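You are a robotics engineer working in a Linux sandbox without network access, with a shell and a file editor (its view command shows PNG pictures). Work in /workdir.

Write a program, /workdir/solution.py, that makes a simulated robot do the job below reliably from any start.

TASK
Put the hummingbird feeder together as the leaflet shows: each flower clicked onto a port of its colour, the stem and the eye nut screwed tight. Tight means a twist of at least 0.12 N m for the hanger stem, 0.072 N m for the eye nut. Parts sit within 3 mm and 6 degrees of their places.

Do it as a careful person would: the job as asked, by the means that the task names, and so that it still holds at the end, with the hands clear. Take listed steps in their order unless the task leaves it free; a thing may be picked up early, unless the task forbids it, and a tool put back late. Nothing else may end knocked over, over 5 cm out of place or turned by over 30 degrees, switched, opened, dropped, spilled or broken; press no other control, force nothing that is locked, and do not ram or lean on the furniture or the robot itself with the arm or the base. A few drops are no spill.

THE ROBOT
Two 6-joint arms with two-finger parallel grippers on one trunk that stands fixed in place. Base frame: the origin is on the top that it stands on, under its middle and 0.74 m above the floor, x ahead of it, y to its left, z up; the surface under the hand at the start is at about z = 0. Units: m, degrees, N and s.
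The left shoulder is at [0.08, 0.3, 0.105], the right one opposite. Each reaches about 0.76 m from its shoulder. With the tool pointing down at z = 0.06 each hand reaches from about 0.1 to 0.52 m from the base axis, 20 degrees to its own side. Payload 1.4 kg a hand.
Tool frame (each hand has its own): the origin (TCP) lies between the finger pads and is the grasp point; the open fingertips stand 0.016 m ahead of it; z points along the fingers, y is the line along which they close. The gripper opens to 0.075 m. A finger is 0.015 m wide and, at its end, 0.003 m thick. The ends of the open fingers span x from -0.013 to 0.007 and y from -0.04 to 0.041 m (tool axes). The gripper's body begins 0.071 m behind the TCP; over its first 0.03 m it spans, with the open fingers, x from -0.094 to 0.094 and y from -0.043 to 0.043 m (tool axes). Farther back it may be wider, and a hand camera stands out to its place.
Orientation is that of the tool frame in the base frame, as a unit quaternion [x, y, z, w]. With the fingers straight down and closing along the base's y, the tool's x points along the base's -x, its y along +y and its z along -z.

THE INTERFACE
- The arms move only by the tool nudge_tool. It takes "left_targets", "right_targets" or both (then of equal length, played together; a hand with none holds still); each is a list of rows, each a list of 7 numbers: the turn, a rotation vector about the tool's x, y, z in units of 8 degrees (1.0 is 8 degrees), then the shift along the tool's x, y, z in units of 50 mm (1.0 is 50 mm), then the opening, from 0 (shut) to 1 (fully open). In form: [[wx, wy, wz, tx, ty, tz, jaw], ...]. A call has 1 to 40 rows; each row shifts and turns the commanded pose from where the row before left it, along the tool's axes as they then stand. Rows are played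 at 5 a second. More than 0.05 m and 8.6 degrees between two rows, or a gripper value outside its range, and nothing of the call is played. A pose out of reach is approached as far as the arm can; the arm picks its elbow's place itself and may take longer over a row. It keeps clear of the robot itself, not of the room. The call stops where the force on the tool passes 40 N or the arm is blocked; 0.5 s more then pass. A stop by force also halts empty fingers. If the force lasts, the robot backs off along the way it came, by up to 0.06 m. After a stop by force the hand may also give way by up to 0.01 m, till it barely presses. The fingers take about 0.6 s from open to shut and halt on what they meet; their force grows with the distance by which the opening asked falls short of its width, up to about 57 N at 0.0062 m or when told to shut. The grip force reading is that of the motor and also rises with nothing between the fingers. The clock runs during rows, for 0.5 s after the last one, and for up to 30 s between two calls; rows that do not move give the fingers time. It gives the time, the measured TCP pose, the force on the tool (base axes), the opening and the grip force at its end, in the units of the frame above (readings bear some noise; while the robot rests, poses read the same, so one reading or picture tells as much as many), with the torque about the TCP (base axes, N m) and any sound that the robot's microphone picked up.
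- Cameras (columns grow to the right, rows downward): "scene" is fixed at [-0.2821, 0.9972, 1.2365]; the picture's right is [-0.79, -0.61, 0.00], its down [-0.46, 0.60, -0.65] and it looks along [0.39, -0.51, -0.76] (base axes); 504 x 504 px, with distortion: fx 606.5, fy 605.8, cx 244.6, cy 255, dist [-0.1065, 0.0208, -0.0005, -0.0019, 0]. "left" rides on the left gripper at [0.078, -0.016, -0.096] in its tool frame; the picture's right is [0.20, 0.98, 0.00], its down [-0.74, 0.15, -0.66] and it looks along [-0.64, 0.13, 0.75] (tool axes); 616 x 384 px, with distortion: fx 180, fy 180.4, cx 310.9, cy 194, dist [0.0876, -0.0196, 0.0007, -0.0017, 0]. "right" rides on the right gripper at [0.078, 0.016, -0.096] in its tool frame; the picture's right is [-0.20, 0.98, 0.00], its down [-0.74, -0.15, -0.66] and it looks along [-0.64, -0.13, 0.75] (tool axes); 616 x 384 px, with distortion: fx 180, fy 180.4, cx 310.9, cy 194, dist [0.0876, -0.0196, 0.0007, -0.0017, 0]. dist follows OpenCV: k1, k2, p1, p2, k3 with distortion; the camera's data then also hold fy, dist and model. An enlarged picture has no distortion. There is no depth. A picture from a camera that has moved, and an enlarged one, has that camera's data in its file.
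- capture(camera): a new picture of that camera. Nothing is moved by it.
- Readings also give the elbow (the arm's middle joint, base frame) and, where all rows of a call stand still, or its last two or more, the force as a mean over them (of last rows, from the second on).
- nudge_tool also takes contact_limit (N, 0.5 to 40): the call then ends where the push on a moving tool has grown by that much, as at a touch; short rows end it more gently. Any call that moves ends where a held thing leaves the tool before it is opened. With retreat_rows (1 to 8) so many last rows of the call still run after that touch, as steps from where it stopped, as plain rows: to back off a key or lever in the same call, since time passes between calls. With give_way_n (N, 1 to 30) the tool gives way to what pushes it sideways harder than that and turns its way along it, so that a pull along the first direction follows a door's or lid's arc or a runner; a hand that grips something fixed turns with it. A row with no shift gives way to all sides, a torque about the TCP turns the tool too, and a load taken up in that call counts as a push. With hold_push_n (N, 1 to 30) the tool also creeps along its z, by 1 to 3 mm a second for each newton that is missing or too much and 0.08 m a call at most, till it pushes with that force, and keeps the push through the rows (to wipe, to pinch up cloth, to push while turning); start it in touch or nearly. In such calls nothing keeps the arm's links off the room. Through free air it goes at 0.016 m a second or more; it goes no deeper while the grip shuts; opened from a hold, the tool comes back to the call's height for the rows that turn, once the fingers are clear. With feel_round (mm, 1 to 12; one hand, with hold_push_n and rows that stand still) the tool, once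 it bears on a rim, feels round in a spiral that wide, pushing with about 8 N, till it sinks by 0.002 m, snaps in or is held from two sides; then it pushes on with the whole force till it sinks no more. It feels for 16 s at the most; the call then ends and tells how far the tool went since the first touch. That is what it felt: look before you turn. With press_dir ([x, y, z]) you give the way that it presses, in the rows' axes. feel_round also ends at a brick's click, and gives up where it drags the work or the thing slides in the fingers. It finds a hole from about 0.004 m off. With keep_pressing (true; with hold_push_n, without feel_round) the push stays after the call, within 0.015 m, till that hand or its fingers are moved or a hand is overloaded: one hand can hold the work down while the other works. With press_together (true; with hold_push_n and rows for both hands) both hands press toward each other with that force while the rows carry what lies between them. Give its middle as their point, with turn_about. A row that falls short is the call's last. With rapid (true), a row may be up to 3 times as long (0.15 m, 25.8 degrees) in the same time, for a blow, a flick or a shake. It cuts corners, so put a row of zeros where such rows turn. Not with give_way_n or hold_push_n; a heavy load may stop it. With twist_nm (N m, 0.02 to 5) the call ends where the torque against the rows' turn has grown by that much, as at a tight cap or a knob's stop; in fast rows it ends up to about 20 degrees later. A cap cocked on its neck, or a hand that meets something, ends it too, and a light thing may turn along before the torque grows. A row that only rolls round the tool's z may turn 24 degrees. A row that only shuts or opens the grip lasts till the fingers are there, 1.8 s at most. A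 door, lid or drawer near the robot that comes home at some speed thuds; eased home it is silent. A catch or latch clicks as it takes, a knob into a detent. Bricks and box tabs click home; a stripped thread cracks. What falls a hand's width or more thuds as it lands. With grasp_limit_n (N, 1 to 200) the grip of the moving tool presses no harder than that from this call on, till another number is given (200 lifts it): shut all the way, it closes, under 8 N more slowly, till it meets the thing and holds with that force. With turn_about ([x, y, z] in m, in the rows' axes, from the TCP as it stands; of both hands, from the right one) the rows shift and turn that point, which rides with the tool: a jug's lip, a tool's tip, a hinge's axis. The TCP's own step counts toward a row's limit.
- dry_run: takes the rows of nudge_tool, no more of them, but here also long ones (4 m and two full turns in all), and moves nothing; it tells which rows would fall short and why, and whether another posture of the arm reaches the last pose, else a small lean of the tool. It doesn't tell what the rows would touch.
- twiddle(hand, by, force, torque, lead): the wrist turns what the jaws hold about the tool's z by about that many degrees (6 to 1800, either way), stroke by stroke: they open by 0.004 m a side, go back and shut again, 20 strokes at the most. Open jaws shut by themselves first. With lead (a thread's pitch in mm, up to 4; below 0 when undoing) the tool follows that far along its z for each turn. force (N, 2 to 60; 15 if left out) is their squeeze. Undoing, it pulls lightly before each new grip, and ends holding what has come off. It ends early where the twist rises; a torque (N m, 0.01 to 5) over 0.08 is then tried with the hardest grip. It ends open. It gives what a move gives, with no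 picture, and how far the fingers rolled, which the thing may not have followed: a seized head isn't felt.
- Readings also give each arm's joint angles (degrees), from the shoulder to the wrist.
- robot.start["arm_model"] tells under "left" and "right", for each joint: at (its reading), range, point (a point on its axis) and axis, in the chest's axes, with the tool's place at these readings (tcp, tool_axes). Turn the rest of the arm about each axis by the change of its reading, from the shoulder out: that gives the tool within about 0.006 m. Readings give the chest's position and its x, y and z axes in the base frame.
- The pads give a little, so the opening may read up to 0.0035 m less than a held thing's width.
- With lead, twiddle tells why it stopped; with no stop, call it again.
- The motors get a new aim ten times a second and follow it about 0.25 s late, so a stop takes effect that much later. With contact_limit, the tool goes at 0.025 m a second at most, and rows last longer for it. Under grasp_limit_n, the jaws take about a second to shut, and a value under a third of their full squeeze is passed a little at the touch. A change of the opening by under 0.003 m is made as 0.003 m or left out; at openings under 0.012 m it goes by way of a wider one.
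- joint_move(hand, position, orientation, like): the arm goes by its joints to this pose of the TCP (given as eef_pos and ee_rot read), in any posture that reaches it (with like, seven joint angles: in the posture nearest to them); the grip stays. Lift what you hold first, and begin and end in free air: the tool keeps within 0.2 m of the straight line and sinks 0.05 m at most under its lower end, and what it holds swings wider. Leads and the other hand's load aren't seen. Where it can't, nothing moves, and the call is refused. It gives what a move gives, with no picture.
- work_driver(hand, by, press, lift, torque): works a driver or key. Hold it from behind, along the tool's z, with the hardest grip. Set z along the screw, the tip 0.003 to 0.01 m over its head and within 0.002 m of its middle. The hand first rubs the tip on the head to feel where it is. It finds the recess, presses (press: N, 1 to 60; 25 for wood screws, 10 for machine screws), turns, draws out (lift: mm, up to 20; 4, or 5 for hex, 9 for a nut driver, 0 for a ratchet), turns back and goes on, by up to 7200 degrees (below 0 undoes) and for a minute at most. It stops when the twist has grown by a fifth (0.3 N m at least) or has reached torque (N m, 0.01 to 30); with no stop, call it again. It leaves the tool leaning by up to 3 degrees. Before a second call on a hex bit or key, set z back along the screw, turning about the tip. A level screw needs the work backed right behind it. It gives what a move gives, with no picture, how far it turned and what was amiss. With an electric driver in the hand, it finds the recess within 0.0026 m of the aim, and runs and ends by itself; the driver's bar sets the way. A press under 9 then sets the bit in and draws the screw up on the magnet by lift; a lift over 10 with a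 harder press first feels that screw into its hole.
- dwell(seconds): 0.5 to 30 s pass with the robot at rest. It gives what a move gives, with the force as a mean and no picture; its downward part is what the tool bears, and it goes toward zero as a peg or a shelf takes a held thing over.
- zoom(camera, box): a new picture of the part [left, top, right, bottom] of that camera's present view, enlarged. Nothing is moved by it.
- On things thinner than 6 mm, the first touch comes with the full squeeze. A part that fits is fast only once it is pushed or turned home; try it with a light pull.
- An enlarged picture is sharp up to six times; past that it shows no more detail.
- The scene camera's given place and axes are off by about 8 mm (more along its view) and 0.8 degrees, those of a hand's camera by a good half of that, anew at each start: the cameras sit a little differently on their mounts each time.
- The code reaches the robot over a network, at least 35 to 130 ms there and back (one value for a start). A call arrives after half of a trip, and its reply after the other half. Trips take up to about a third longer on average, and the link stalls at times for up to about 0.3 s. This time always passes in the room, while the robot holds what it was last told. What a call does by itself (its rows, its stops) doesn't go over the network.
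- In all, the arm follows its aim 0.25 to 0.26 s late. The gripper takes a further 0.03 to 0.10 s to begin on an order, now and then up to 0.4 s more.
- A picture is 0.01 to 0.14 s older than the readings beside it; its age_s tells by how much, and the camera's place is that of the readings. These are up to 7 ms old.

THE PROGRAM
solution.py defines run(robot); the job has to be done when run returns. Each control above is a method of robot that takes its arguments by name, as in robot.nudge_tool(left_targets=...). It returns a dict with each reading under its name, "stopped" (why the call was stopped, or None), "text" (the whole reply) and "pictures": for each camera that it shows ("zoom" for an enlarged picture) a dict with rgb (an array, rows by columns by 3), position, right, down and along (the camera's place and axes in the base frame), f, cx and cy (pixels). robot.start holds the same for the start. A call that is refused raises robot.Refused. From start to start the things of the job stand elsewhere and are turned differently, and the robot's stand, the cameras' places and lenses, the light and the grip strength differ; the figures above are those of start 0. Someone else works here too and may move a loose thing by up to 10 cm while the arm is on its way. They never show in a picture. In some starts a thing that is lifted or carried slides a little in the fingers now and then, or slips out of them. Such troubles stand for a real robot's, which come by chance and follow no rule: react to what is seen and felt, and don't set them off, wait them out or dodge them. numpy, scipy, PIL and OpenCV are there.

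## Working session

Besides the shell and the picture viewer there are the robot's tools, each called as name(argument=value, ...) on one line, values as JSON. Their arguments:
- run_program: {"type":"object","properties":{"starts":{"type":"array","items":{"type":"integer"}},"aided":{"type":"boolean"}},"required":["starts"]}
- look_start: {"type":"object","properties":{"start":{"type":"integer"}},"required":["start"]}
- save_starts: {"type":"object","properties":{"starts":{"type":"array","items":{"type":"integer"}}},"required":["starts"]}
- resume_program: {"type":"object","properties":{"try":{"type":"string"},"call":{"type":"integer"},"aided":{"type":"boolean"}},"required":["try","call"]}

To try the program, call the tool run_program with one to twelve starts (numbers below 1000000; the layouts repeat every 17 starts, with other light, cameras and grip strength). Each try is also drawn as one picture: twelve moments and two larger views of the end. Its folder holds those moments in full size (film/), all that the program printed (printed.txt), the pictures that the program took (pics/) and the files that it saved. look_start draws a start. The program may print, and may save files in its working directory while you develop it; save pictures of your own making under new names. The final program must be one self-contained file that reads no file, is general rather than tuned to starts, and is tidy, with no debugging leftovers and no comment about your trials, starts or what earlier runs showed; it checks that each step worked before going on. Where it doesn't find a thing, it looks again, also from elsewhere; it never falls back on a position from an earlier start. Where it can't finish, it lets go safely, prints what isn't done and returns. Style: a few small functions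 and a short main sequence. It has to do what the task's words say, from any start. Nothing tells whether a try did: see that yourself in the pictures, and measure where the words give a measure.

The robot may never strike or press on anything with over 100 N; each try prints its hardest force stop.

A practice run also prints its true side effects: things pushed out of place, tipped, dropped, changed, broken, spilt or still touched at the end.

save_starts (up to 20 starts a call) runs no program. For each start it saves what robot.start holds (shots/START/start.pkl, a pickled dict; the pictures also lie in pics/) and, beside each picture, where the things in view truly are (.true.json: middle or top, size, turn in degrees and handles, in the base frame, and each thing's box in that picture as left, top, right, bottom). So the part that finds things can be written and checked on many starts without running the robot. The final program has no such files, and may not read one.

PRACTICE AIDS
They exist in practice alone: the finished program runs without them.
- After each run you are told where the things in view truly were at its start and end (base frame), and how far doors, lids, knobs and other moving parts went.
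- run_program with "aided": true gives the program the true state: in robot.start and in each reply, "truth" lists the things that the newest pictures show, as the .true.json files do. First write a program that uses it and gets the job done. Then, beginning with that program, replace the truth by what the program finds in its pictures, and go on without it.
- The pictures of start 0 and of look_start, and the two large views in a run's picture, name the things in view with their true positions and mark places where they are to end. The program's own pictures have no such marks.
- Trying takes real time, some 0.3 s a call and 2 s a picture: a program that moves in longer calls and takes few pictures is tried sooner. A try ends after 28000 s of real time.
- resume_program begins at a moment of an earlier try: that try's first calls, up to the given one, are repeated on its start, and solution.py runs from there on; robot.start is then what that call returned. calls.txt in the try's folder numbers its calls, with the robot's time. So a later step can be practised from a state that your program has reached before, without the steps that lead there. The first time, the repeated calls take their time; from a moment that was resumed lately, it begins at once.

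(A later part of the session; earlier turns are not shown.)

```bash
cd /workdir/dev; cat p4_motion.py p5_scene.py
```

```text
# -------------------------------------------------------------------- motion

FULL_OPENING = 0.075
STIFFNESS = np.array([80, 85, 80, 10, 10, 10])  # N m per radian


def friction(q):
    """How far each joint trails its aim; the shoulder's share grows with its load."""
    return np.array([0.34, max(0.55, 0.85 + np.sin(q[1])), 0.86, 0.74, 0.62, 0.62]) * DEG


def yielding(hand, q, force):
    """How far the joints give when the tool pushes with a force."""
    T = forward(hand, q)
    return pose_error(forward(hand, q + np.eye(6) * 1e-5), T)[:, :3] @ force / 1e-5 / STIFFNESS


class Failed(Exception):
    """A step did not work out."""


class Arm:
    """One arm: its readings, corrected by its calibration, and its moves by postures."""

    def __init__(self, robot, hand):
        self.robot, self.hand, self.errors = robot, hand, USUAL_ERRORS
        self.read(robot.start)
        self.aim, self.way, self.load, self.opening = self.q, np.zeros(6), np.zeros(6), FULL_OPENING
        self.held, self.grip, self.held_width = None, None, 0.0  # the part in the fingers, its pose in the tool's frame and its width

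    def read(self, reply):
        self.reply, self.width = reply, reply[self.hand + "_width"]
        axes = Rotation.from_quat(reply[self.hand + "_ee_rot"]).as_matrix()
        self.q = inverse(self.hand, pose(reply[self.hand + "_eef_pos"], axes), stretch=1)

    def tool(self, q=None):
        return true_tool(self.hand, self.errors, self.q if q is None else q)

    def camera(self, q=None):
        return self.tool(q) @ camera_mount(self.hand, self.errors)

    def joints(self, T):
        return inverse(self.hand, inv(true_stand(self.hand, self.errors)) @ T) - self.errors[:6]

    def rows(self, postures, pushes):
        """Rows that lead each joint by as much as it trails, and by as much as it gives under a downward push."""
        rest, rows = self.q, []
        for q, push in zip(postures, np.broadcast_to(pushes, len(postures))):
            moving, load = (abs(q - rest) > 0.1 * DEG) | ((q - rest) * self.way > 0.01 * DEG), yielding(self.hand, q, -UP * push)
            self.way, rest = np.where(moving, np.sign(q - rest), self.way), np.where(moving, q, rest)
            aim, self.load = np.where(moving, q + friction(q) * self.way, self.aim - self.load) + load, load
            step, self.aim = inv(forward(self.hand, self.aim)) @ forward(self.hand, aim), aim
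            rows.append(np.r_[turn_vector(step[:3, :3]) / (8 * DEG), step[:3, 3] / 0.05, self.opening / FULL_OPENING].tolist())
        return rows

    def photo(self, points=None, margin=0.0):
        """A picture of the whole view, or one enlarged to show the points with a margin round them."""
        centre = half = np.array([308.0, 192.0])
        if points is not None:
            P = apply(inv(self.camera()), np.vstack([points + offset for offset in np.r_[np.eye(3), -np.eye(3)] * margin]))
            pixels = 190 * P[:, :2] / np.maximum(P[:, 2:], 0.01)
            shown = (abs(pixels) < 1.1 * centre).all(1)
            pixels = centre + pixels[shown | ~shown.any()]
            half = half * np.clip((np.ptp(pixels, axis=0) / 2 / half).max(), 1 / 5, 1)
            centre = np.clip((pixels.min(0) + pixels.max(0)) / 2, half, 2 * centre - half)
        data = self.robot.zoom(camera=self.hand, box=np.r_[centre - half, centre + half].tolist())["pictures"]["zoom"]
        picture = Picture(data, self.camera(), self.hand, self.q)
        picture.hide(hand_shape(self.width), self.tool())
        return picture


def play(moves, touching=False, push=0.0, **options):
    """Run postures, given as lists of one length by arm, and note where the arms got to."""
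    robot = next(iter(moves)).robot
    reply = robot.nudge_tool(**{arm.hand + "_targets": arm.rows(postures, push) for arm, postures in moves.items()}, **options)
    cut_short = bool(reply["stopped"]) or "out of reach" in reply["text"]
    for arm in moves:
        before = arm.q
        arm.read(reply)
        if cut_short or not touching:
            slid = cut_short | ((arm.q - before) * arm.way > 0.15 * DEG)
            lag = friction(arm.q)
            arm.aim, arm.load = arm.q + np.where(slid, lag * arm.way, np.clip(arm.aim - arm.q, -lag, lag)), np.zeros(6)
        if arm.held and arm.opening == 0 and arm.width < 0.4 * arm.held_width:
            part, arm.held = arm.held, None
            part.pose, part.lost = pose(arm.tool()[:3, 3] * (1, 1, 0)), True
            raise Failed("the %s slipped out of the fingers" % part.kind.name)
    return reply


def paced(hand, corners, speed):
    """Postures at one row's distance along straight lines between joint postures, slowing toward the end."""
    path = np.vstack([np.linspace(a, b, 12) for a, b in zip(corners, corners[1:])])
    T = forward(hand, path)
    steps = pose_error(T[1:], T[:-1])
    rows = np.maximum(np.linalg.norm(steps[:, :3], axis=1) / 0.05, np.linalg.norm(steps[:, 3:], axis=1) / (11 * DEG)) / speed
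    run = np.r_[0, np.cumsum(rows + 1e-9)]
    left = np.r_[0, 0.15, 0.5, np.arange(1.1, run[-1], 1)]
    return np.array([np.interp(run[-1] - left[left < run[-1]][::-1], run, joint) for joint in path.T]).T


def sweep(routes, speed=1.0, touching=False):
    """Move arms together through their routes' postures."""
    paths = {arm: paced(arm.hand, [arm.q, *route], speed) for arm, route in routes.items()}
    n = max(map(len, paths.values())) + 1
    for first in range(0, n, 40):
        rows = np.arange(first, min(first + 40, n))
        reply = play({arm: path[np.minimum(rows, len(path) - 1)] for arm, path in paths.items()}, touching, rapid=True)
        if reply["stopped"]:
            break
    return reply


def between(A, B, n):
    """n poses on the straight way from A to B."""
    return [nudged(A, pose_error(B, A) * k / n) for k in range(1, n + 1)]


def slide(arm, T, speed=0.3, touching=False):
    """Move the tool along a straight line."""
    route = [arm.joints(P) for P in between(arm.tool(), T, 4)]
    if joint_margin(route) < -2.5:
        raise Failed("out of the %s arm's reach" % arm.hand)
    return sweep({arm: route}, speed, touching)


def creep(arm, T, point, touching=False):
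    """Bring a point of the tool's frame to its place for the pose T with no joint turning back, since that is never exact."""
    weights, now = np.array([1, 1, 1, 0.02, 0.02, 0.005]), arm.tool() @ pose(point)
    slopes = pose_error(arm.tool(arm.q + np.diag(arm.way) * 1e-4) @ pose(point), now) / 1e-4
    steps = nnls((slopes * weights).T, pose_error(T @ pose(point), now) * weights)[0]
    return sweep({arm: [arm.q + steps * arm.way]}, 0.15, touching)


def press(arm, start, end):
    """Change the downward push of a resting tool, in N."""
    pushes = np.r_[np.linspace(start, end, 2 + int(abs(end - start) / 4)), end]
    return play({arm: [arm.q] * len(pushes)}, True, pushes, rapid=True)


def set_jaws(arm, opening, **options):
    arm.opening = min(opening, FULL_OPENING)
    return play({arm: [arm.q]}, True, **options)


# ----------------------------------------------------------------- clearance

# The place and enclosing cylinders of the trunk's foot and of each arm's, and the two ends of the trunk's pole.
FEET = [(np.zeros(3), [(53, 0, 45), (42, 0, 75), (32, 0, 125)])] + [(arm_base(hand), [(37, 0, 70), (50, 70, 135)]) for hand in SIDE]
POLE = np.array([[0.01, 0, 0.1], [-0.17, 0, 0.56]])


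def hand_spheres(hand, opening):
    """Spheres (x, y, z, radius) in the tool's frame that enclose the hand; the two fingertips come first."""
    y = opening / 2 / MM
    finger = [(0, y + 2, 11, 5), (-3, y + 4, -4, 10), (-8, y + 8, -25, 15), (-10, y + 12, -52, 19), (-40, y + 12, -54, 19),
              (-75, y + 10, -66, 16), (-44, 30, -82, 33)]
    body = [(-44, 0, -120, 35), (-44, 0, -170, 55), (40, -8 * SIDE[hand], -110, 13), (85, -17 * SIDE[hand], -104, 22)]
    return np.array([(a, side * b, c, r) for a, b, c, r in finger for side in (1, -1)] + body) * MM


def arm_spheres(arm, q, opening, carried=()):
    """Centres and radii of spheres round the hand, what it carries and the forearm, for a stack of postures."""
    _, elbow, knuckle, wrist, _ = skeleton(arm.hand, q)
    spheres = np.vstack([hand_spheres(arm.hand, opening), *carried])
    links = [elbow + (knuckle - elbow) * share for share in np.linspace(0, 1, 5)] + [wrist]
    return np.hstack([apply(arm.tool(q), spheres[:, :3]), np.stack(links, 1)]), np.r_[spheres[:, 3], [0.045] * len(links)]


def part_spheres(kind, grip):
    rims = [circle(radius, z, n=6 + int(radius / 5)) for radius, *ends in kind.body for z in ends]
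    return [np.insert(apply(grip, rim), 3, 0, axis=1) for rim in rims]


def gap_to_rod(points, a, b, radius):
    share = np.clip(((points - a) * (b - a)).sum(-1) / ((b - a) ** 2).sum(-1), 0, 1)
    return np.linalg.norm(points - a - share[..., None] * (b - a), axis=-1) - radius


def clearance(scene, arm, q, opening, carried=(), ignore=(), other_posture=None):
    """For each posture, the least gap to the things, the robot itself and, but for the fingers' ends, the table."""
    q = np.atleast_2d(q)
    points, radii = arm_spheres(arm, q, opening, carried)
    shoulder, elbow = (joint[:, None] for joint in skeleton(arm.hand, q)[:2])
    gaps = [gap_to_rod(points, *POLE, 0.03), points[..., 2] + 0.02 * (radii < 0.012),
            np.where(np.arange(len(radii)) < len(radii) - 6, gap_to_rod(points, shoulder, elbow, 0.038), 1)]
    other = scene.other(arm)
    other_posture = other.q if other_posture is None else other_posture
    centres, sizes = arm_spheres(other, other_posture[None], other.opening)
    gaps.append((np.linalg.norm(points[:, :, None] - centres[0, 6:], axis=-1) - sizes[6:]).min(-1) - 0.02)
    gaps.append(gap_to_rod(points, *skeleton(other.hand, other_posture)[:2], 0.05))
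    x, y, z = np.moveaxis(apply(inv(scene.leaflet), points), -1, 0)
    gaps.append(np.max([z * np.sin(LEAFLET_SLOPE) - x * np.cos(LEAFLET_SLOPE), abs(y) - 0.215, z - 0.27, x - 0.2], axis=0))
    for place, body in FEET + [(part.place, part.kind.body) for part in scene.parts if part not in ignore and part is not arm.held]:
        x, y, z = np.moveaxis(points - place, -1, 0)
        for radius, bottom, top in np.array(body) * MM:
            gaps.append(np.hypot(np.maximum(np.hypot(x, y) - radius, 0), np.maximum(np.maximum(bottom - z, z - top), 0)))
    return (np.min(gaps, axis=0) - radii).min(1)


def travel(scene, arm, goal, speed=1.0):
    """Go to a posture by the shortest of many routes that keeps well clear of everything."""
    carried = part_spheres(arm.held.kind, arm.grip) if arm.held else ()
    ends = clearance(scene, arm, [arm.q, goal], arm.opening, carried)

    def shortfall(route):
        path = paced(arm.hand, [arm.q, *route], 0.4)
        tips = arm.tool(path)[:, :3, 3]
        wanted = np.min([ends[k] - 0.002 + 0.25 * np.linalg.norm(tips - arm.tool(q)[:3, 3], axis=1) for k, q in enumerate((arm.q, goal))], axis=0)
        return (np.minimum(wanted, 0.025) - clearance(scene, arm, path, arm.opening, carried)).max(initial=0)

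    random, routes = np.random.default_rng(0), [[goal]]
    for size in np.linspace(0.03, 1, 150):
        rise = size * (np.array([0, -25, -12, 10, 0, 0]) + random.normal(size=(2, 6)) * (12, 15, 15, 20, 8, 30)) * DEG
        share = np.sort(random.random(2) * 2 - 0.5).clip(0, 1)[:, None]
        routes.append([*np.clip(arm.q + (goal - arm.q) * share + rise, JOINT_LOW, JOINT_HIGH), goal])
    best = np.inf, None
    for route in routes:
        best = min(best, (shortfall(route), route), key=first)
        if best[0] <= 0:
            break
    if best[0] > 0.015:
        raise Failed("no free way for the %s arm" % arm.hand)
    return sweep({arm: best[1]}, speed)


def parked(arm):
    return np.array([45 * SIDE[arm.hand], -10, 8, -10, 0, 0]) * DEG


def park(scene, arm):
    if abs(arm.q - parked(arm)).max() > 5 * DEG:
        travel(scene, arm, parked(arm))


def awkwardness(scene, arm, T, opening, rise=0.04, carried=(), ignore=()):
    """How badly a tool pose, and the way down to it, suit an arm; infinite where they cannot be had."""
    q = np.array([arm.joints(lifted(T, height)) for height in (0, rise)])
    margin, lean = joint_margin(q), slant(-T[:3, 2]) / DEG
    if margin < 0 or lean > 88:
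        return np.inf
    gap = clearance(scene, arm, q, opening, carried, ignore, parked(scene.other(arm))).min()
    return np.inf if gap < -0.002 else (max(0, 0.02 - gap) * 250 + max(0, 9 - margin) / 4 + lean / 15
                                        + (q[0, 5] / (70 * DEG)) ** 2 + max(0, -15 - q[0, 2] / DEG) / 8)


# --------------------------------------------------------------------- scene


class Part:
    def __init__(self, kind, T, lost=False):
        self.kind, self.pose, self.lost = kind, T, lost
        self.source = T  # where it was last picked up

    @property
    def place(self):
        return self.pose[:3, 3]

    @property
    def radius(self):
        return max(self.kind.body)[0] * MM

    def corners(self):
        return apply(self.pose, np.vstack(pieces_of(self.kind.shape)))


def apart(a, b):
    return np.linalg.norm(np.asarray(a)[:2] - np.asarray(b)[:2])


def look_out(azimuth, roll=0):
    """A posture high over the table with the tool pointing down."""
    return np.array([azimuth, 0, 0, -6, 0, roll]) * DEG


class Scene:
    """The two arms and what they have seen."""

    def __init__(self, robot):
        self.parts, self.leaflet, self.feeder = [], None, None
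        self.filled = []  # the numbers of the ports that bear a flower
        self.left, self.right = self.arms = Arm(robot, "left"), Arm(robot, "right")

    def other(self, arm):
        return self.right if arm is self.left else self.left

    def of(self, kind):
        return [part for part in self.parts if part.kind is kind]

    def calibrate(self, groups, tips, pictures):
        errors, places = calibrate(groups, tips)
        for arm in self.arms:
            arm.errors = errors[arm.hand]
            for picture in pictures:
                if picture.hand == arm.hand:
                    picture.camera = arm.camera(picture.q)
        return places

    def room(self, places, among):
        """How far places on the table lie from the robot's feet, the leaflet and the given parts."""
        x, y, _ = np.transpose(apply(inv(self.leaflet), places))
        places = np.asarray(places)[..., :2]
        gaps = [np.maximum(-0.005 - x, abs(y) - 0.215), np.linalg.norm(places, axis=-1) - 0.06,
                (abs(abs(places) - (0.06, 0.3)) - (0.04, 0.105)).max(-1)]
        return np.min(gaps + [np.linalg.norm(places - part.place[:2], axis=-1) - part.radius for part in among], axis=0)

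    def has_room_for(self, kind, place, among):
        """Whether a part could lie there."""
        return self.room(place, []) > 0 and all(apart(place, part.place) > 0.85 * (part.radius + max(kind.body)[0] * MM) for part in among)


def gather(scene, pictures, kinds, known=(), spread=ON_TABLE):
    """The parts of the given kinds that the pictures show best, each with its sightings."""
    found = {}
    for kind, wanted in itertools.groupby(kinds):
        count, candidates = len(list(wanted)), []
        places = [place for place in patches(pictures, kind, (0.3, 0), (0.45, 0.88), 30) if scene.has_room_for(kind, place, [*known, *found])]
        for place in places[:count + 3]:
            views = sorted((p for p in pictures if p.inside(p.pixels(place))), key=lambda p: apart(p.camera[:3, 3], place))
            seen = [(score, T, sighting(picture, T, covariance)) for picture in views[:9]
                    for T, covariance, score in detect(picture, kind, place, 4 * spread[2], 1, spread)]
            if sum(entry[0] - 0.6 for entry in seen) > 0.25:
                candidates.append(sorted(seen, key=lambda entry: -entry[0]))
        for seen in sorted(candidates, key=lambda seen: -sum(entry[0] - 0.6 for entry in seen))[:count]:
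            T = seen[0][1]
            found[Part(kind, pose(T[:3, 3] * (1, 1, 0), rot(2, heading(T[:, 0]))))] = [entry[2] for entry in seen]
    return found


def look_round(scene, azimuths, pictures, tips):
    rolls = [-90, 0, 90]
    for pair in azimuths:
        for roll in rolls:
            sweep({arm: [look_out(azimuth, roll)] for arm, azimuth in zip(scene.arms, pair)}, 1.2)
            for arm in scene.arms:
                pictures.append(arm.photo())
                if roll == 0:
                    tips[arm.hand].append(arm.photo(apply(arm.tool(), FINGERTIPS), 0.012))
        rolls.reverse()


def survey(scene):
    """Look over the table with both hands, calibrate the arms on what they see, and note where everything lies."""
    sweep({arm: [arm.q + np.array([0, -9, -3, 2, 0, 0]) * DEG, look_out(arm.q[0] / DEG), look_out(0)] for arm in scene.arms})
    pictures, tips = [], {"left": [], "right": []}
    for azimuths in ([(-55, -55), (0, 0), (55, 55)], [(100, 28), (28, -28), (-28, -100)]):
        look_round(scene, azimuths, pictures, tips)
        rays = {hand: fingertip_rays(tips[hand]) for hand in tips}
        scene.leaflet = find_leaflet(pictures)
        scene.calibrate(gather(scene, pictures, LARGE, spread=ROUGHLY).values(), rays, pictures)
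        scene.leaflet = find_leaflet(pictures)
        found = gather(scene, pictures, KIT)
        for part, place in zip(found, scene.calibrate(found.values(), rays, pictures)):
            part.pose[:2, 3] = place
        scene.parts = list(found)
        if len(found) == len(KIT):
            break
    for kind in KIT:
        if len(scene.of(kind)) < KIT.count(kind):
            scene.parts.append(Part(kind, pose(), lost=True))
    scene.feeder = scene.of(BASIN)[0]


def search(scene, part):
    """Find a part again: look from several sides at where it was, then farther and farther away."""
    others = [other for other in scene.parts if other is not part and not other.lost]
    grid = np.mgrid[0.08:0.6:0.16, -0.72:0.8:0.16, :1].reshape(3, -1).T
    spots = [part.place * (1, 1, 0)] * 3 + sorted(grid, key=lambda spot: apart(spot, part.place))
    top = max(top for _, _, top in part.kind.body) * MM
    for k, spot in enumerate(spots):
        views = []
        for arm, yaw, lean, distance in itertools.product(scene.arms, range(-90, 91, 30), (0, 16, 32, 48), (0.15, 0.11, 0.07)):
            R = tool_axes(bearing(arm.hand, spot) + yaw * DEG, lean * DEG)
            T = pose(spot + UP * top - distance * R[:, 2], R)
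            views.append((awkwardness(scene, arm, T, FULL_OPENING, 0) + abs(yaw - (0, 60, -60)[k % 3]) / 15 - 50 * distance, arm, T))
        cost, arm, T = min(views, key=first)
        if cost == np.inf:
            continue
        park(scene, scene.other(arm))
        arm.opening = FULL_OPENING
        travel(scene, arm, arm.joints(T))
        for T, _, _ in sorted(detect(arm.photo(), part.kind, spot, 0.14, 5), key=lambda entry: -entry[2]):
            if scene.has_room_for(part.kind, T[:3, 3], others):
                part.pose, part.lost = pose(T[:3, 3], rot(2, heading(T[:, 0]))), False
                return
    raise Failed("the %s cannot be found" % part.kind.name)
```

```bash
cd /workdir/dev; cat p6_pick.py
```

```text
# ------------------------------------------------------------------- picking


class Hold(NamedTuple):
    width: float  # mm between the fingers
    floor: float  # mm: height of the fingers' ends in the part's frame
    reach: float  # mm along the fingers, from the TCP, at which they pinch
    force: float = 200


HOLDS = {"perch ring": Hold(6, -1, 13), "cover": Hold(26, 8, 9), "basin": Hold(6, 68, 8), "yellow flower": Hold(26.5, 2, 12),
         "white flower": Hold(26.5, 2, 12), "sealing ring": Hold(24, 1, 13, 10), "hanger stem": Hold(22, 61, 8),
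         "rain guard": Hold(24, 19.5, 12), "ant moat": Hold(56, 10, 8, 25), "eye nut": Hold(26, 2.5, 6)}
FINGER_ENDS = np.array([[5, 0, 16], [-4, 0, 16], [-12, 0, 3]]) * MM
GAP = 0.014  # by which the open fingers clear a part


def pinch(hold, yaw, lean, at=(0, 0)):
    """The tool's pose in a part's frame for a hold on the vertical through at."""
    R = tool_axes(yaw, lean)
    tip = R @ [0.001, 0, hold.reach * MM]
    return pose([at[0] - tip[0], at[1] - tip[1], hold.floor * MM - (FINGER_ENDS @ R[2]).min()], R)


def grasps(kind):
    """The ways to take a part."""
    if kind is RING:
        spots = [(a + side, rot(2, a * DEG)[:2, 0] * 0.101) for a in np.add.outer(np.arange(0, 360, 60), (20, 40)).ravel() for side in (90, -90)]
    elif kind is NUT:
        spots = [(a, (-0.006, 0)) for a in (0, 180)]
    else:
        spots = [(a, (0, 0)) for a in (range(18, 360, 36) if kind.period == 72 else range(0, 360, 20))]
    return [pinch(HOLDS[kind.name], yaw * DEG, lean * DEG, at) for yaw, at in spots for lean in range(-24, 41, 8)]


def opening_for(kind):
    return min(HOLDS[kind.name].width * MM + GAP, FULL_OPENING)


def best_seat(scene, arm, part, grip, seats, rise):
    """Cost and pose of the seat at which the arm best sets down a part that it holds."""
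    costs = [awkwardness(scene, arm, seat @ inv(grip), opening_for(part.kind), rise, ignore=[part, scene.feeder]) for seat in seats]
    return min(costs, default=np.inf), seats[np.argmin(costs)]


def turned(seat, step=20):
    return [seat @ pose(R=rot(2, a * DEG)) for a in range(0, 360, step)]


def plan_pick(scene, part, T, seats, rise):
    """Cost, arm and grasp that suit both a part lying at T and one of its seats."""
    options = [(awkwardness(scene, arm, T @ grasp, opening_for(part.kind), ignore=[part]), arm, grasp) for arm in scene.arms for grasp in grasps(part.kind)]
    best = np.inf, None, None
    for cost, arm, grasp in sorted(options, key=first):
        if cost < best[0]:
            best = min(best, (cost + best_seat(scene, arm, part, inv(grasp), seats, rise)[0], arm, grasp), key=first)
    return best


def upright(T):
    return pose(T[:3, 3], rot(2, heading(T[:, 0])))


def nearest_turn(T, reference):
    """T turned about its z to where it is turned least from the reference."""
    return T @ pose(R=rot(2, heading((inv(T) @ reference)[:, 0])))


def look_at(arm, part, doubt=0.008, picture=None):
    """Correct a part's pose from a close picture; False if it is not there."""
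    picture = picture or arm.photo(part.corners(), doubt)
    guess, spread = upright(part.pose), (doubt, doubt, doubt / 3, 0.01, 0.01, 0.3)
    T, _, score = match(picture, part.kind, guess, spread, doubt) if doubt > 0.005 else fit(picture, part.kind.shape, guess, spread, doubt)
    if part.kind in FLOWERS:
        T, _, score = centre_on_dot(picture, upright(T), doubt)
    if score > 0.55:
        part.pose = T if part.kind.period else nearest_turn(T, guess)
    return score > 0.55


def make_sure_of(arm, part, doubt=0.008, picture=None):
    part.lost = not look_at(arm, part, doubt, picture)
    if part.lost:
        raise Failed("the %s is not where it was" % part.kind.name)


def look_at_held(arm, picture=None):
    """Correct the pose of the held part in the tool's frame, and hide it in the picture; gives the score of the fit."""
    part = arm.held
    part.pose = arm.tool() @ arm.grip
    picture = picture or arm.photo(part.corners(), 0.005)
    spread = (0.003, 0.003, 0.0001, 0.003, 0.003, 0.1) if felt(part.kind) else (0.003, 0.003, 0.002, 0.03, 0.03, 0.1)
    part.pose, _, score = (centre_on_dot(picture, part.pose, 0.005) if part.kind in FLOWERS
                           else fit(picture, part.kind.shape, part.pose, spread, 0.004))
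    arm.grip = inv(arm.tool()) @ part.pose
    picture.hide(pieces_of(part.kind.shape), part.pose)
    return score


def miss(arm, T):
    """By how much the fingertips lie off their place for the tool pose T."""
    return apply(arm.tool(), FINGERTIPS.mean(0)) - apply(T, FINGERTIPS.mean(0))


def settle(arm, T, tolerance=0.0012, tries=3):
    for _ in range(tries):
        slide(arm, T)
        if np.linalg.norm(miss(arm, T)) < tolerance:
            break


def felt(kind):
    """Whether a part is so small that its height in the fingers is felt rather than seen."""
    return 0 < HOLDS[kind.name].floor < 3


def touch_table(arm, part, grasp):
    """Feel with the open fingers how high the table lies, and move the part along the line of sight to that height."""
    sight = part.place - arm.camera()[:3, 3]
    slide(arm, lifted(part.pose @ grasp, -0.008), 0.15, touching=True)
    part.pose[:3, 3] += sight / sight[2] * (apply(arm.tool(), FINGER_ENDS)[:, 2].min() - part.place[2])


def pick(scene, part, seats, rise):
    """Take a part so that it can be set on one of the seats; gives the arm that holds it."""
    hold, planned = HOLDS[part.kind.name], part.pose
    _, arm, grasp = plan_pick(scene, part, part.pose, seats, rise)
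    if arm is None:
        raise Failed("no way to take the " + part.kind.name)
    park(scene, scene.other(arm))
    arm.opening = FULL_OPENING
    travel(scene, arm, arm.joints(lifted(part.pose @ grasp, 0.04)))
    make_sure_of(arm, part)
    if slant(part.pose[:3, 0], planned[:3, 0]) > 20 * DEG:
        return pick(scene, part, seats, rise)
    arm.opening = opening_for(part.kind)
    slide(arm, lifted(upright(part.pose) @ grasp, 0.016))
    make_sure_of(arm, part, 0.004)
    part.pose = upright(part.pose)
    if felt(part.kind):
        touch_table(arm, part, grasp)
    settle(arm, part.pose @ grasp)
    set_jaws(arm, 0, grasp_limit_n=hold.force)
    if not -4.5 < arm.width / MM - hold.width < 3:
        let_go(arm, opening_for(part.kind), 0.04)
        raise Failed("the %s was not caught" % part.kind.name)
    arm.held, arm.grip, arm.held_width, part.source = part, inv(arm.tool()) @ part.pose, arm.width, part.pose
    slide(arm, lifted(arm.tool(), 0.01 if part is scene.feeder else 0.03))
    if part is not scene.feeder:
        look_at_held(arm)
    return arm


def let_go(arm, opening, rise):
    arm.held = None
    set_jaws(arm, opening)
    slide(arm, lifted(arm.tool(), rise))


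def free_spot(scene, part, near):
    """A pose on the table, as near to a place as leaves room round the part."""
    spots = near[:2] + np.mgrid[-0.2:0.2:0.01, -0.2:0.2:0.01].reshape(2, -1).T
    spots = np.insert(spots, 2, 0, axis=1)
    room = scene.room(spots, [other for other in scene.parts if other is not part]) - part.radius
    return pose(spots[np.argmin(np.linalg.norm(spots[:, :2] - near[:2], axis=1) + np.interp(room, (-0.1, 0.005, 0.01, 0.04), (9, 1, 0.1, 0)))])


def put_down(scene, arm, spots):
    part = arm.held
    rise = 0.01 if part is scene.feeder else 0.03
    cost, spot = best_seat(scene, arm, part, arm.grip, spots, 0.03)
    if cost == np.inf:
        raise Failed("no place for the " + part.kind.name)
    travel(scene, arm, arm.joints(lifted(spot, rise) @ inv(arm.grip)), 0.6)
    slide(arm, lifted(spot, -0.004) @ inv(arm.grip), 0.15, touching=True)
    part.pose = upright(arm.tool() @ arm.grip)
    part.pose[2, 3] = 0
    let_go(arm, opening_for(part.kind), 0.04)
    make_sure_of(arm, part)


def handy_spot(scene, arm, part):
    return free_spot(scene, part, arm_base(arm.hand) + (0.28, 0, 0))


def fetch(scene, part, seats, rise):
    """Pick a part for one of its seats; where it lies badly for that, first lay it down better."""
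    if plan_pick(scene, part, part.pose, seats, rise)[1] is None:
        spots = [T for arm in scene.arms for T in turned(handy_spot(scene, arm, part), 30 if part.kind is NUT else 360)]
        costs = np.array([plan_pick(scene, part, T, seats, rise)[0] for T in spots])
        if costs.min() == np.inf:
            raise Failed("no way to bring the " + part.kind.name)
        spots = [U for T, cost in zip(spots, costs) if cost < costs.min() + 3 for U in turned(T, part.kind.period or 20)]
        put_down(scene, pick(scene, part, spots, 0.03), spots)
    return pick(scene, part, seats, rise)
```

```bash
cd /workdir/dev; cat p7_mount.py p8_main.py; cat h_dev.py xt.py xall.py build.py
```

```text
# ------------------------------------------------------------------ mounting


class Mount(NamedTuple):
    seat: float  # mm: the height in the feeder's frame at which the mouth of the part's hole ends up
    pin: float  # mm: the top of what the part goes over
    thread: float = 0  # mm of the way that are screwed
    mouth: np.ndarray = np.eye(4)  # the mouth's pose in the part's frame

    @property
    def entry(self):
        return (self.pin - self.seat) * MM

    @property
    def hover(self):
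        """The height over the seat at which the part passes over the pin."""
        return self.entry + self.mouth[2, 3] + 0.013


MOUNTS = {"perch ring": Mount(30.3, 42.5), "cover": Mount(42, 84), "yellow flower": Mount(48, 56), "white flower": Mount(48, 56),
          "sealing ring": Mount(64, 84), "hanger stem": Mount(71.5, 84, 4.4), "rain guard": Mount(141.5, 192.5, mouth=pose(UP * 14 * MM)),
          "ant moat": Mount(155.5, 192.5), "eye nut": Mount(181.5, 192.5, 4.4, NUT_LYING)}
SCREW_HOLDS = {"hanger stem": Hold(22, 63, 8), "eye nut": Hold(26, 5, 12)}
RUN_UP = np.array([1.2, 1.5, 2, -3, -1.5, 0]) * DEG  # the joints' last stretch toward a pin
TIGHT = 0.25  # N m as read, of which less than 0.1 is the wrist's friction


def mount_of(arm):
    return MOUNTS[arm.held.kind.name]


def mouth(arm):
    return arm.grip @ mount_of(arm).mouth


def offset(scene, arm, seat):
    """Where the held part's mouth is, seen from its seat."""
    return (inv(scene.feeder.pose @ seat) @ arm.tool() @ mouth(arm))[:3, 3]


def over(scene, arm, seat, height, aside=(0, 0)):
    """The tool pose that holds the part over its seat."""
    return nearest_turn(scene.feeder.pose @ seat @ pose([*aside, height]), arm.tool() @ mouth(arm)) @ inv(mouth(arm))


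def photo_of_both(scene, arm, doubt):
    arm.held.pose = arm.tool() @ arm.grip
    picture = arm.photo(np.vstack([arm.held.corners(), scene.feeder.corners()]), doubt)
    look_at_held(arm, picture)
    return picture


def part_poses(scene, kind, seats):
    return [T @ inv(MOUNTS[kind.name].mouth) for seat in seats for T in turned(scene.feeder.pose @ seat)]


def bring(scene, arm, seats):
    """Carry the held part to where the camera sees both it and the feeder; gives the seat that it is meant for."""
    part, way = arm.held, mount_of(arm)
    cost, T = best_seat(scene, arm, part, arm.grip, part_poses(scene, part.kind, seats), way.hover)
    if cost == np.inf:
        raise Failed("the %s does not reach the feeder" % part.kind.name)
    seat = min(seats, key=lambda seat: apart((scene.feeder.pose @ seat)[:3, 3], T[:3, 3]))
    above = lifted(T, way.hover) @ inv(arm.grip)
    aside = 1.4 * part.radius * (part.kind in (COVER, GUARD, MOAT))
    views = [pose(side * share * aside * unit(above[:3, 1] * (1, 1, 0))) @ above for share in (1, 0.5, 0) for side in (1, -1)]
    costs = [awkwardness(scene, arm, T, arm.width, 0, part_spheres(part.kind, arm.grip)) + k // 2 * 10 for k, T in enumerate(views)]
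    travel(scene, arm, arm.joints(views[np.argmin(costs)]), 0.7)
    make_sure_of(arm, scene.feeder, 0.01, photo_of_both(scene, arm, 0.01))
    if aside:
        slide(arm, over(scene, arm, seat, way.hover - 0.003))
    return seat


def align(scene, arm, seat, aside):
    """Come to just over the pin, every joint turning one way only."""
    for _ in range(3):
        for share in (1, 0.6, 0.3, 0.1, 0):
            T = arm.tool(arm.joints(over(scene, arm, seat, mount_of(arm).entry + 0.002, aside)) - share * RUN_UP)
            if share > 0.5:
                slide(arm, T)
            else:
                creep(arm, T, mouth(arm)[:3, 3])
            if share in (1, 0.3):
                look_at(arm, scene.feeder, 0.001 + 0.003 * share, photo_of_both(scene, arm, 0.004))
        if apart(offset(scene, arm, seat), aside) < 0.001:
            break


def click(scene, arm, seat):
    """Push a flower harder and harder until its snap is heard; False if it stays on top of the port."""
    pushes = (0, 9, 16, 23, 29)
    for start, end in zip(pushes, pushes[1:]):
        heard = "snap" in press(arm, start, end)["text"]
        if heard or offset(scene, arm, seat)[2] > 0.0048:
            break
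    press(arm, end, 0)
    if start and not heard:
        slide(arm, lifted(arm.tool(), 0.02))
        raise Failed("the flower does not click on")
    return heard


def set_on(scene, arm, seat):
    """Find the pin by light taps round the place where it is seen, and bring the held part down it."""
    way, clicks = mount_of(arm), arm.held.kind in FLOWERS
    for tap in range(16):
        aside = 0.8 * MM * np.sqrt(tap) * rot(2, 2.4 * tap)[:2, 0]
        align(scene, arm, seat, aside)
        creep(arm, over(scene, arm, seat, way.entry - 0.007, aside), mouth(arm)[:3, 3], touching=True)
        if clicks:
            if click(scene, arm, seat):
                return
        elif offset(scene, arm, seat)[2] < way.entry - 0.0035:
            slide(arm, over(scene, arm, seat, way.thread * MM - 0.005, offset(scene, arm, seat)[:2]), 0.15, touching=True)
            if offset(scene, arm, seat)[2] < way.thread * MM + 0.003:
                return
        slide(arm, lifted(arm.tool(), way.entry + 0.008 - offset(scene, arm, seat)[2]))
    slide(arm, over(scene, arm, seat, way.hover))
    raise Failed("the %s does not go on" % arm.held.kind.name)


def grown(feeder, kind, T):
    """What the feeder looks like with a part of a kind at T."""
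    way, shape = MOUNTS[kind.name], [(colour, moved(T, pieces)) for colour, pieces in kind.shape]
    points = np.vstack(pieces_of(shape)) / MM
    body = [(radius + apart(T[:3, 3], (0, 0)) / MM, bottom + T[2, 3] / MM, top + T[2, 3] / MM) for radius, bottom, top in kind.body]
    if kind is NUT:
        shape, body = [("", [lathe((13, way.seat), (13, way.seat + 45))])], [(13, way.seat, way.seat + 45)]
    elif kind in (COVER, SEAL, GUARD, MOAT):
        shape.append(("yellow", [lathe((2.8, points[:, 2].max()), (2.8, way.pin))]))
    if kind is RING:
        return feeder._replace(shape=[feeder.shape[0], ("", shape[0][1]), feeder.shape[1]], body=feeder.body + body)
    if kind is COVER:
        return Kind(feeder.name, [shape[0], feeder.shape[1], *shape[1:]], feeder.body + body, ("red", 45, 0, 77, 50), 120)
    return feeder._replace(shape=feeder.shape + shape, body=feeder.body + body)


def mount(scene, kind):
    """Put a part of a kind onto the feeder."""
    feeder, way = scene.feeder, MOUNTS[kind.name]
    part = min(scene.of(kind), key=lambda part: apart(part.place, feeder.place))
    ports = [k for k, (colour, _) in enumerate(PORTS) if colour + " flower" == kind.name and k not in scene.filled]
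    seats = [pose(np.r_[at, way.seat] * MM) for at in [PORTS[k][1] for k in ports] or [(0, 0)]]
    arm = fetch(scene, part, part_poses(scene, kind, seats), way.hover)
    seat = bring(scene, arm, seats)
    set_on(scene, arm, seat)
    T = nearest_turn(seat, inv(feeder.pose) @ arm.tool() @ mouth(arm)) @ inv(way.mouth)
    if kind is COVER:
        feeder.pose, T = feeder.pose @ pose(R=T[:3, :3]), seat
    feeder.kind = grown(feeder.kind, kind, T)
    scene.filled += [k for k, other in zip(ports, seats) if other is seat]
    scene.parts.remove(part)
    let_go(arm, opening_for(kind), min(way.hover, 0.04))
    look_at(arm, feeder, 0.005)


def centre_feeder(scene):
    """Move the feeder to where both hands reach all of it."""
    spot = free_spot(scene, scene.feeder, np.array([0.24, 0.02]))
    if apart(scene.feeder.place, spot[:3, 3]) > 0.04:
        put_down(scene, pick(scene, scene.feeder, turned(spot), 0.03), turned(spot))


def widest_stroke(scene, axis, hold):
    """The arm and its grips on the axis, from first to last, that turn a screw farthest at a time."""
    options = []
    for arm, lean in itertools.product(scene.arms, (8, 16, 24, 32)):
        grips = [pinch(hold, bearing(arm.hand, axis[:3, 3]) + a * DEG, lean * DEG) for a in range(85, -86, -10)]
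        grips = [grip for grip in grips if awkwardness(scene, arm, axis @ grip, 0.04, 0.008, ignore=[scene.feeder]) < np.inf]
        options.append((lean / 6 - len(grips), arm, grips))
    return min(options, key=first)[1:]


def twist(arm, postures, push):
    """Turn through the postures under a push that keeps the feeder from turning along; True once the screw is tight."""
    for chunk in np.array_split(postures, 3):
        torque = play({arm: [*chunk, chunk[-1]]}, True, push, rapid=True)[arm.hand + "_torque"][2]
        if torque > TIGHT:
            break
    press(arm, push, 0)
    return torque > TIGHT


def screw(scene, kind):
    """Screw a part that sits on its thread tight, stroke by stroke."""
    feeder, hold, seat = scene.feeder, SCREW_HOLDS[kind.name], UP * MOUNTS[kind.name].seat * MM
    arm, grips = widest_stroke(scene, pose(apply(feeder.pose, seat)), hold)
    if len(grips) < 5:
        raise Failed("the %s is out of reach" % kind.name)
    park(scene, scene.other(arm))
    arm.opening = FULL_OPENING
    travel(scene, arm, arm.joints(pose(apply(feeder.pose, seat)) @ grips[0]), 0.7)
    make_sure_of(arm, feeder, 0.01)
    tight = False
    for turns in np.arange(0, 7, (len(grips) - 1) / 36):
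        postures = [arm.joints(pose(apply(feeder.pose, seat)) @ grip) for grip in grips]
        sweep({arm: postures[:1]}, 0.3)
        set_jaws(arm, 0, grasp_limit_n=200)
        if not -4.5 < arm.width / MM - hold.width < 3:
            break
        expected, tight = tight or turns > 3, twist(arm, postures, 5 if turns < 5 else 8)
        if tight and expected:
            return set_jaws(arm, FULL_OPENING)
        set_jaws(arm, hold.width * MM + GAP)
        sweep({arm: postures[::-1]})
        look_at(arm, feeder, 0.006)
    set_jaws(arm, FULL_OPENING)
    raise Failed("the %s does not come tight" % kind.name)


# ---------------------------------------------------------------------- main


def free_hands(scene):
    """Lay down whatever is held, near the arm's middle or where it came from."""
    for arm in scene.arms:
        if arm.held is scene.feeder:
            put_down(scene, arm, turned(free_spot(scene, arm.held, arm.tool()[:3, 3])))
        elif arm.held:
            put_down(scene, arm, turned(handy_spot(scene, arm, arm.held)) + turned(free_spot(scene, arm.held, arm.held.source[:3, 3])))


def persist(scene, step, *details):
    """Do a step; after a failure, free the hands, find what went astray and try again."""
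    for _ in range(6):
        try:
            free_hands(scene)
            for part in scene.parts:
                if part.lost:
                    search(scene, part)
            return step(scene, *details)
        except Failed as failure:
            trouble = failure
    raise trouble


def withdraw(scene):
    for arm in scene.arms:
        park(scene, arm)


STEPS = [(mount, RING), (mount, COVER), (centre_feeder,), *[(mount, YELLOW)] * 3, *[(mount, WHITE)] * 3, (mount, SEAL),
         (mount, STEM), (screw, STEM), (mount, GUARD), (mount, MOAT), (mount, NUT), (screw, NUT), (withdraw,)]


def run(robot):
    scene, steps = Scene(robot), list(STEPS)
    try:
        survey(scene)
        while steps:
            persist(scene, *steps[0])
            steps.pop(0)
        print("The feeder is put together.")
    except (Failed, robot.Refused) as failure:
        print("Stopped: %s. Not done: %s." % (failure, ", ".join(step.__name__ + " " + kind[0].name for step, *kind in steps if kind)))
        with contextlib.suppress(Failed, robot.Refused):
            free_hands(scene)
            withdraw(scene)


# ===================================================================== dev hooks
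import pickle, base64, zlib, traceback, time as _time
np.set_printoptions(precision=1, suppress=True, linewidth=200)
DEV = dict(calls=0, shots=[], log=[], t=0, quiet=True, names={})
T0 = _time.time(); MAXT = 1500
def say(*a):
    with open('log.txt', 'a') as f: print('[%d %.0fs]' % (DEV['calls'], DEV['t']), *a, file=f)
def mm(v): return np.round(np.asarray(v) * 1e3, 1)
def show(e): return '%s %s' % (mm(e[:3]), np.round(e[3:] / DEG, 1))
def extra(r): return ' | '.join(l for l in r['text'].split('\n') if not l.startswith(('left_', 'right_', 'chest', 'time', 'left joints', 'right joints')) and 'stops so far' not in l)
class Proxy:
    def __init__(s, robot): s._r, s.start, s.Refused = robot, robot.start, robot.Refused
    def __getattr__(s, name):
        f = getattr(s._r, name)
        def call(**k):
            DEV['calls'] += 1; r = f(**k); DEV['t'] = r.get('time_s', DEV['t'])
            if DEV['t'] > MAXT: raise RuntimeError('too long')
            if name != 'zoom':
                DEV['log'].append(dict(n=DEV['calls'], name=name, args=k, r={a: b for a, b in r.items() if a not in ('pictures', 'text', 'truth')}, aims={a.hand: (a.aim, a.way) for a in DEV['scene'].arms}))
                if extra(r) or r['stopped']: say('  ~', name, r['stopped'], extra(r)[:400])
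            return r
        return call
_photo = Arm.photo
def photo(s, *a, **k):
    p = _photo(s, *a, **k); p.n = DEV['calls']; p.fits = []
    DEV['shots'].append(dict(n=p.n, f=p.f, cx=p.centre[0], cy=p.centre[1], camera=p.camera, hand=p.hand, q=p.q, fits=p.fits, width=s.width)); return p
Arm.photo = photo
_fit = fit
def fit(picture, shape, guess, spread, doubt=0.008):
    r = _fit(picture, shape, guess, spread, doubt)
    if not DEV['quiet'] and hasattr(picture, 'fits'):
        name = next((k.name for k in list(globals().values()) if isinstance(k, Kind) and k.shape[0][1] is shape[0][1]), shape[0][0])
        picture.fits[:] = [f for f in picture.fits if f[0] != name] + [(name, shape, r[0], r[2], guess, spread, doubt, r[1], zlib.compress(np.packbits(picture.screen).tobytes()))]
    return r
def kinds(): return {k.name: k for k in list(globals().values()) if isinstance(k, Kind)}
def checkpoint(scene, tag, note=''):
    parts = scene.parts; K = kinds()
    ref = lambda p: None if p is None else parts.index(p)
    st = dict(leaflet=scene.leaflet, parts=[{**vars(p), 'kind': p.kind.name if K.get(p.kind.name) is p.kind else tuple(p.kind)} for p in parts], calls=DEV['calls'], feeder=ref(scene.feeder),
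              extra={k: v for k, v in vars(scene).items() if k not in ('robot', 'parts', 'leaflet', 'left', 'right', 'arms', 'feeder')},
              arms=[{**{k: v for k, v in vars(a).items() if k not in ('robot', 'reply')}, 'held': ref(a.held)} for a in scene.arms])
    pickle.dump(st, open('ck_%s.pkl' % tag, 'wb')); DEV['ck'] = tag; dump(); say('CK', tag, note, 'real %.0f cpu %.0f' % (_time.time() - T0, _time.process_time()))
def restore(scene):
    st = pickle.load(open('/workdir/dev/state.pkl', 'rb')) if STATE == 'file' else pickle.loads(zlib.decompress(base64.b64decode(STATE)))
    scene.leaflet = st['leaflet']; DEV['calls'] = st['calls']; vars(scene).update(st['extra'])
    for d in st['parts']:
        p = Part(None, None); vars(p).update(d); p.kind = kinds()[d['kind']] if isinstance(d['kind'], str) else Kind(*d['kind']); scene.parts.append(p)
    scene.feeder = scene.parts[st['feeder']] if 'feeder' in st else scene.of(BASIN)[0]
    for a, d in zip(scene.arms, st['arms']):
        vars(a).update(d); a.held = None if d['held'] is None else scene.parts[d['held']]
def dump():
    pickle.dump(dict(shots=DEV['shots'], log=DEV['log'], errors={a.hand: a.errors for a in DEV['scene'].arms}), open('dev.pkl', 'wb'))
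def dev_run(robot, body):
    scene = DEV['scene'] = Scene(Proxy(robot))
    try:
        if STATE: restore(scene)
        body(scene)
    except Exception:
        say(traceback.format_exc()[-1500:]); print(traceback.format_exc()[-200:])
    finally:
        import resource; print('last CK', DEV.get('ck'), 'fails', DEV.get('fails', 0), 'real %.0f cpu %.0f rss %d' % (_time.time() - T0, _time.process_time(), resource.getrusage(0).ru_maxrss / 1024))
        dump()
def traced(name, after=None):
    f = globals()[name]
    def g(*a, **k):
        r = f(*a, **k)
        if after: after(r, *a, **k)
        return r
    globals()[name] = g
def tipx(arm, T): return show(pose_error(arm.tool(), T))
def tipx(arm, T): return show(pose_error(arm.tool(), T))
V=1
traced('slide',lambda r,arm,T,*a,**k: (V>2 and say('slide',mm(miss(arm,T)),'F',arm.reply[arm.hand+'_contact_force']), k.get('touching') and rep('slid',arm)))
traced('travel',lambda r,scene,arm,goal,*a,**k: V>1 and say('travel',arm.hand,np.round(goal/DEG),'lean %.0f'%(slant(-arm.tool()[:3,2])/DEG)))
traced('look_at',lambda r,arm,part,*a,**k: (V>1 or not r) and say('look',part.kind.name,r,mm(part.place),'tilt',mm(part.pose[:2,2])*.0573))
traced('look_at_held',lambda r,arm,*a,**k: (V>1 or r<.6) and say('held %.2f'%r,'width',mm(arm.width),mm(arm.grip[:3,3]),'tilt',mm((arm.tool()@mouth(arm))[:2,2])*.0573))
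def rep(t,arm):
    if 'seat' not in DEV or not arm.held: return
    r=arm.reply; h=arm.hand; P=inv(DEV['scene'].feeder.pose@DEV['seat'])@arm.tool()@mouth(arm)
    say(t,mm(P[:3,3]),'tilt',mm(P[:2,2])*.0573,'F',r[h+'_contact_force'])
traced('bring',lambda r,scene,arm,*a: (DEV.update(seat=r), V>0 and say('bring',arm.hand,np.round(arm.q/DEG),'lean %.0f'%(slant(-arm.tool()[:3,2])/DEG),'w',mm(arm.width))))
traced('creep',lambda r,arm,T,p,touching=False: (V>1 or touching) and V>0 and rep('tap' if touching else 'creep',arm))
traced('align',lambda r,scene,arm,seat,aside: V>0 and rep('aligned %s'%mm(aside),arm))
traced('press',lambda r,arm,a,b: V>0 and b>a and rep('press %d'%b,arm))
traced('click',lambda r,scene,arm,seat: V>0 and rep('click %s'%r,arm))
traced('twist',lambda r,arm,p,push: (V>1 or r) and say('twist',r,len(p),[l['r'][arm.hand+'_torque'][2] for l in DEV['log'][-4:-1]],arm.reply[arm.hand+'_torque'][2],mm(arm.tool()[2,3])))
traced('pick',lambda r,scene,part,*a: say('picked',part.kind.name,r.hand,mm(part.source[:2,3]),'lean %.0f'%(slant(-r.tool()[:3,2])/DEG)))
traced('put_down',lambda r,*a: say('put down'))
traced('search',lambda r,scene,part: say('FOUND',part.kind.name,mm(part.place)))
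_Fi=Failed.__init__
def _fi(s,*a):
    _Fi(s,*a); say('FAILED:',*a); DEV['fails']=DEV.get('fails',0)+1
    if DEV['fails']>MAXFAIL: raise RuntimeError('too many failures')
MAXFAIL=4
Failed.__init__=_fi
def steps(scene,a=0,b=99):
    DEV['quiet']=False
    for k,st in enumerate(STEPS):
        if a<=k<b:
            persist(scene,*st); DEV.pop('seat',None); checkpoint(scene,str(k+1),st[0].__name__+' '+(st[1].name if st[1:] else ''))
def run(robot): dev_run(robot,body)
V=2; MAXFAIL=6
def body(scene):
    survey(scene); say('survey',[(p.kind.name[:6],*np.int32(p.place[:2]*1e3).tolist()) for p in scene.parts]); checkpoint(scene,'0')
    steps(scene)
import sys,glob,base64,zlib,pickle
# usage: build.py experiment.py [run start checkpoint]
src=''.join(open(f).read() for f in sorted(glob.glob('/workdir/dev/p[1-9]*.py')))
if len(sys.argv)>1:
    st=''
    if len(sys.argv)>2:
        d=glob.glob(f'/workdir/runs/{int(sys.argv[2]):03d}_*start{sys.argv[3]}*')[0]; raw=open(f'{d}/ck_{sys.argv[4]}.pkl','rb').read()
        st=base64.b64encode(zlib.compress(raw)).decode(); print(d,'call',pickle.loads(raw)['calls'])
    src+=open('/workdir/dev/h_dev.py').read()+f'STATE={st!r}\n'+open('/workdir/dev/xt.py').read()+open(sys.argv[1]).read()
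open('/workdir/solution.py','w').write(src); compile(src,'solution.py','exec')
```

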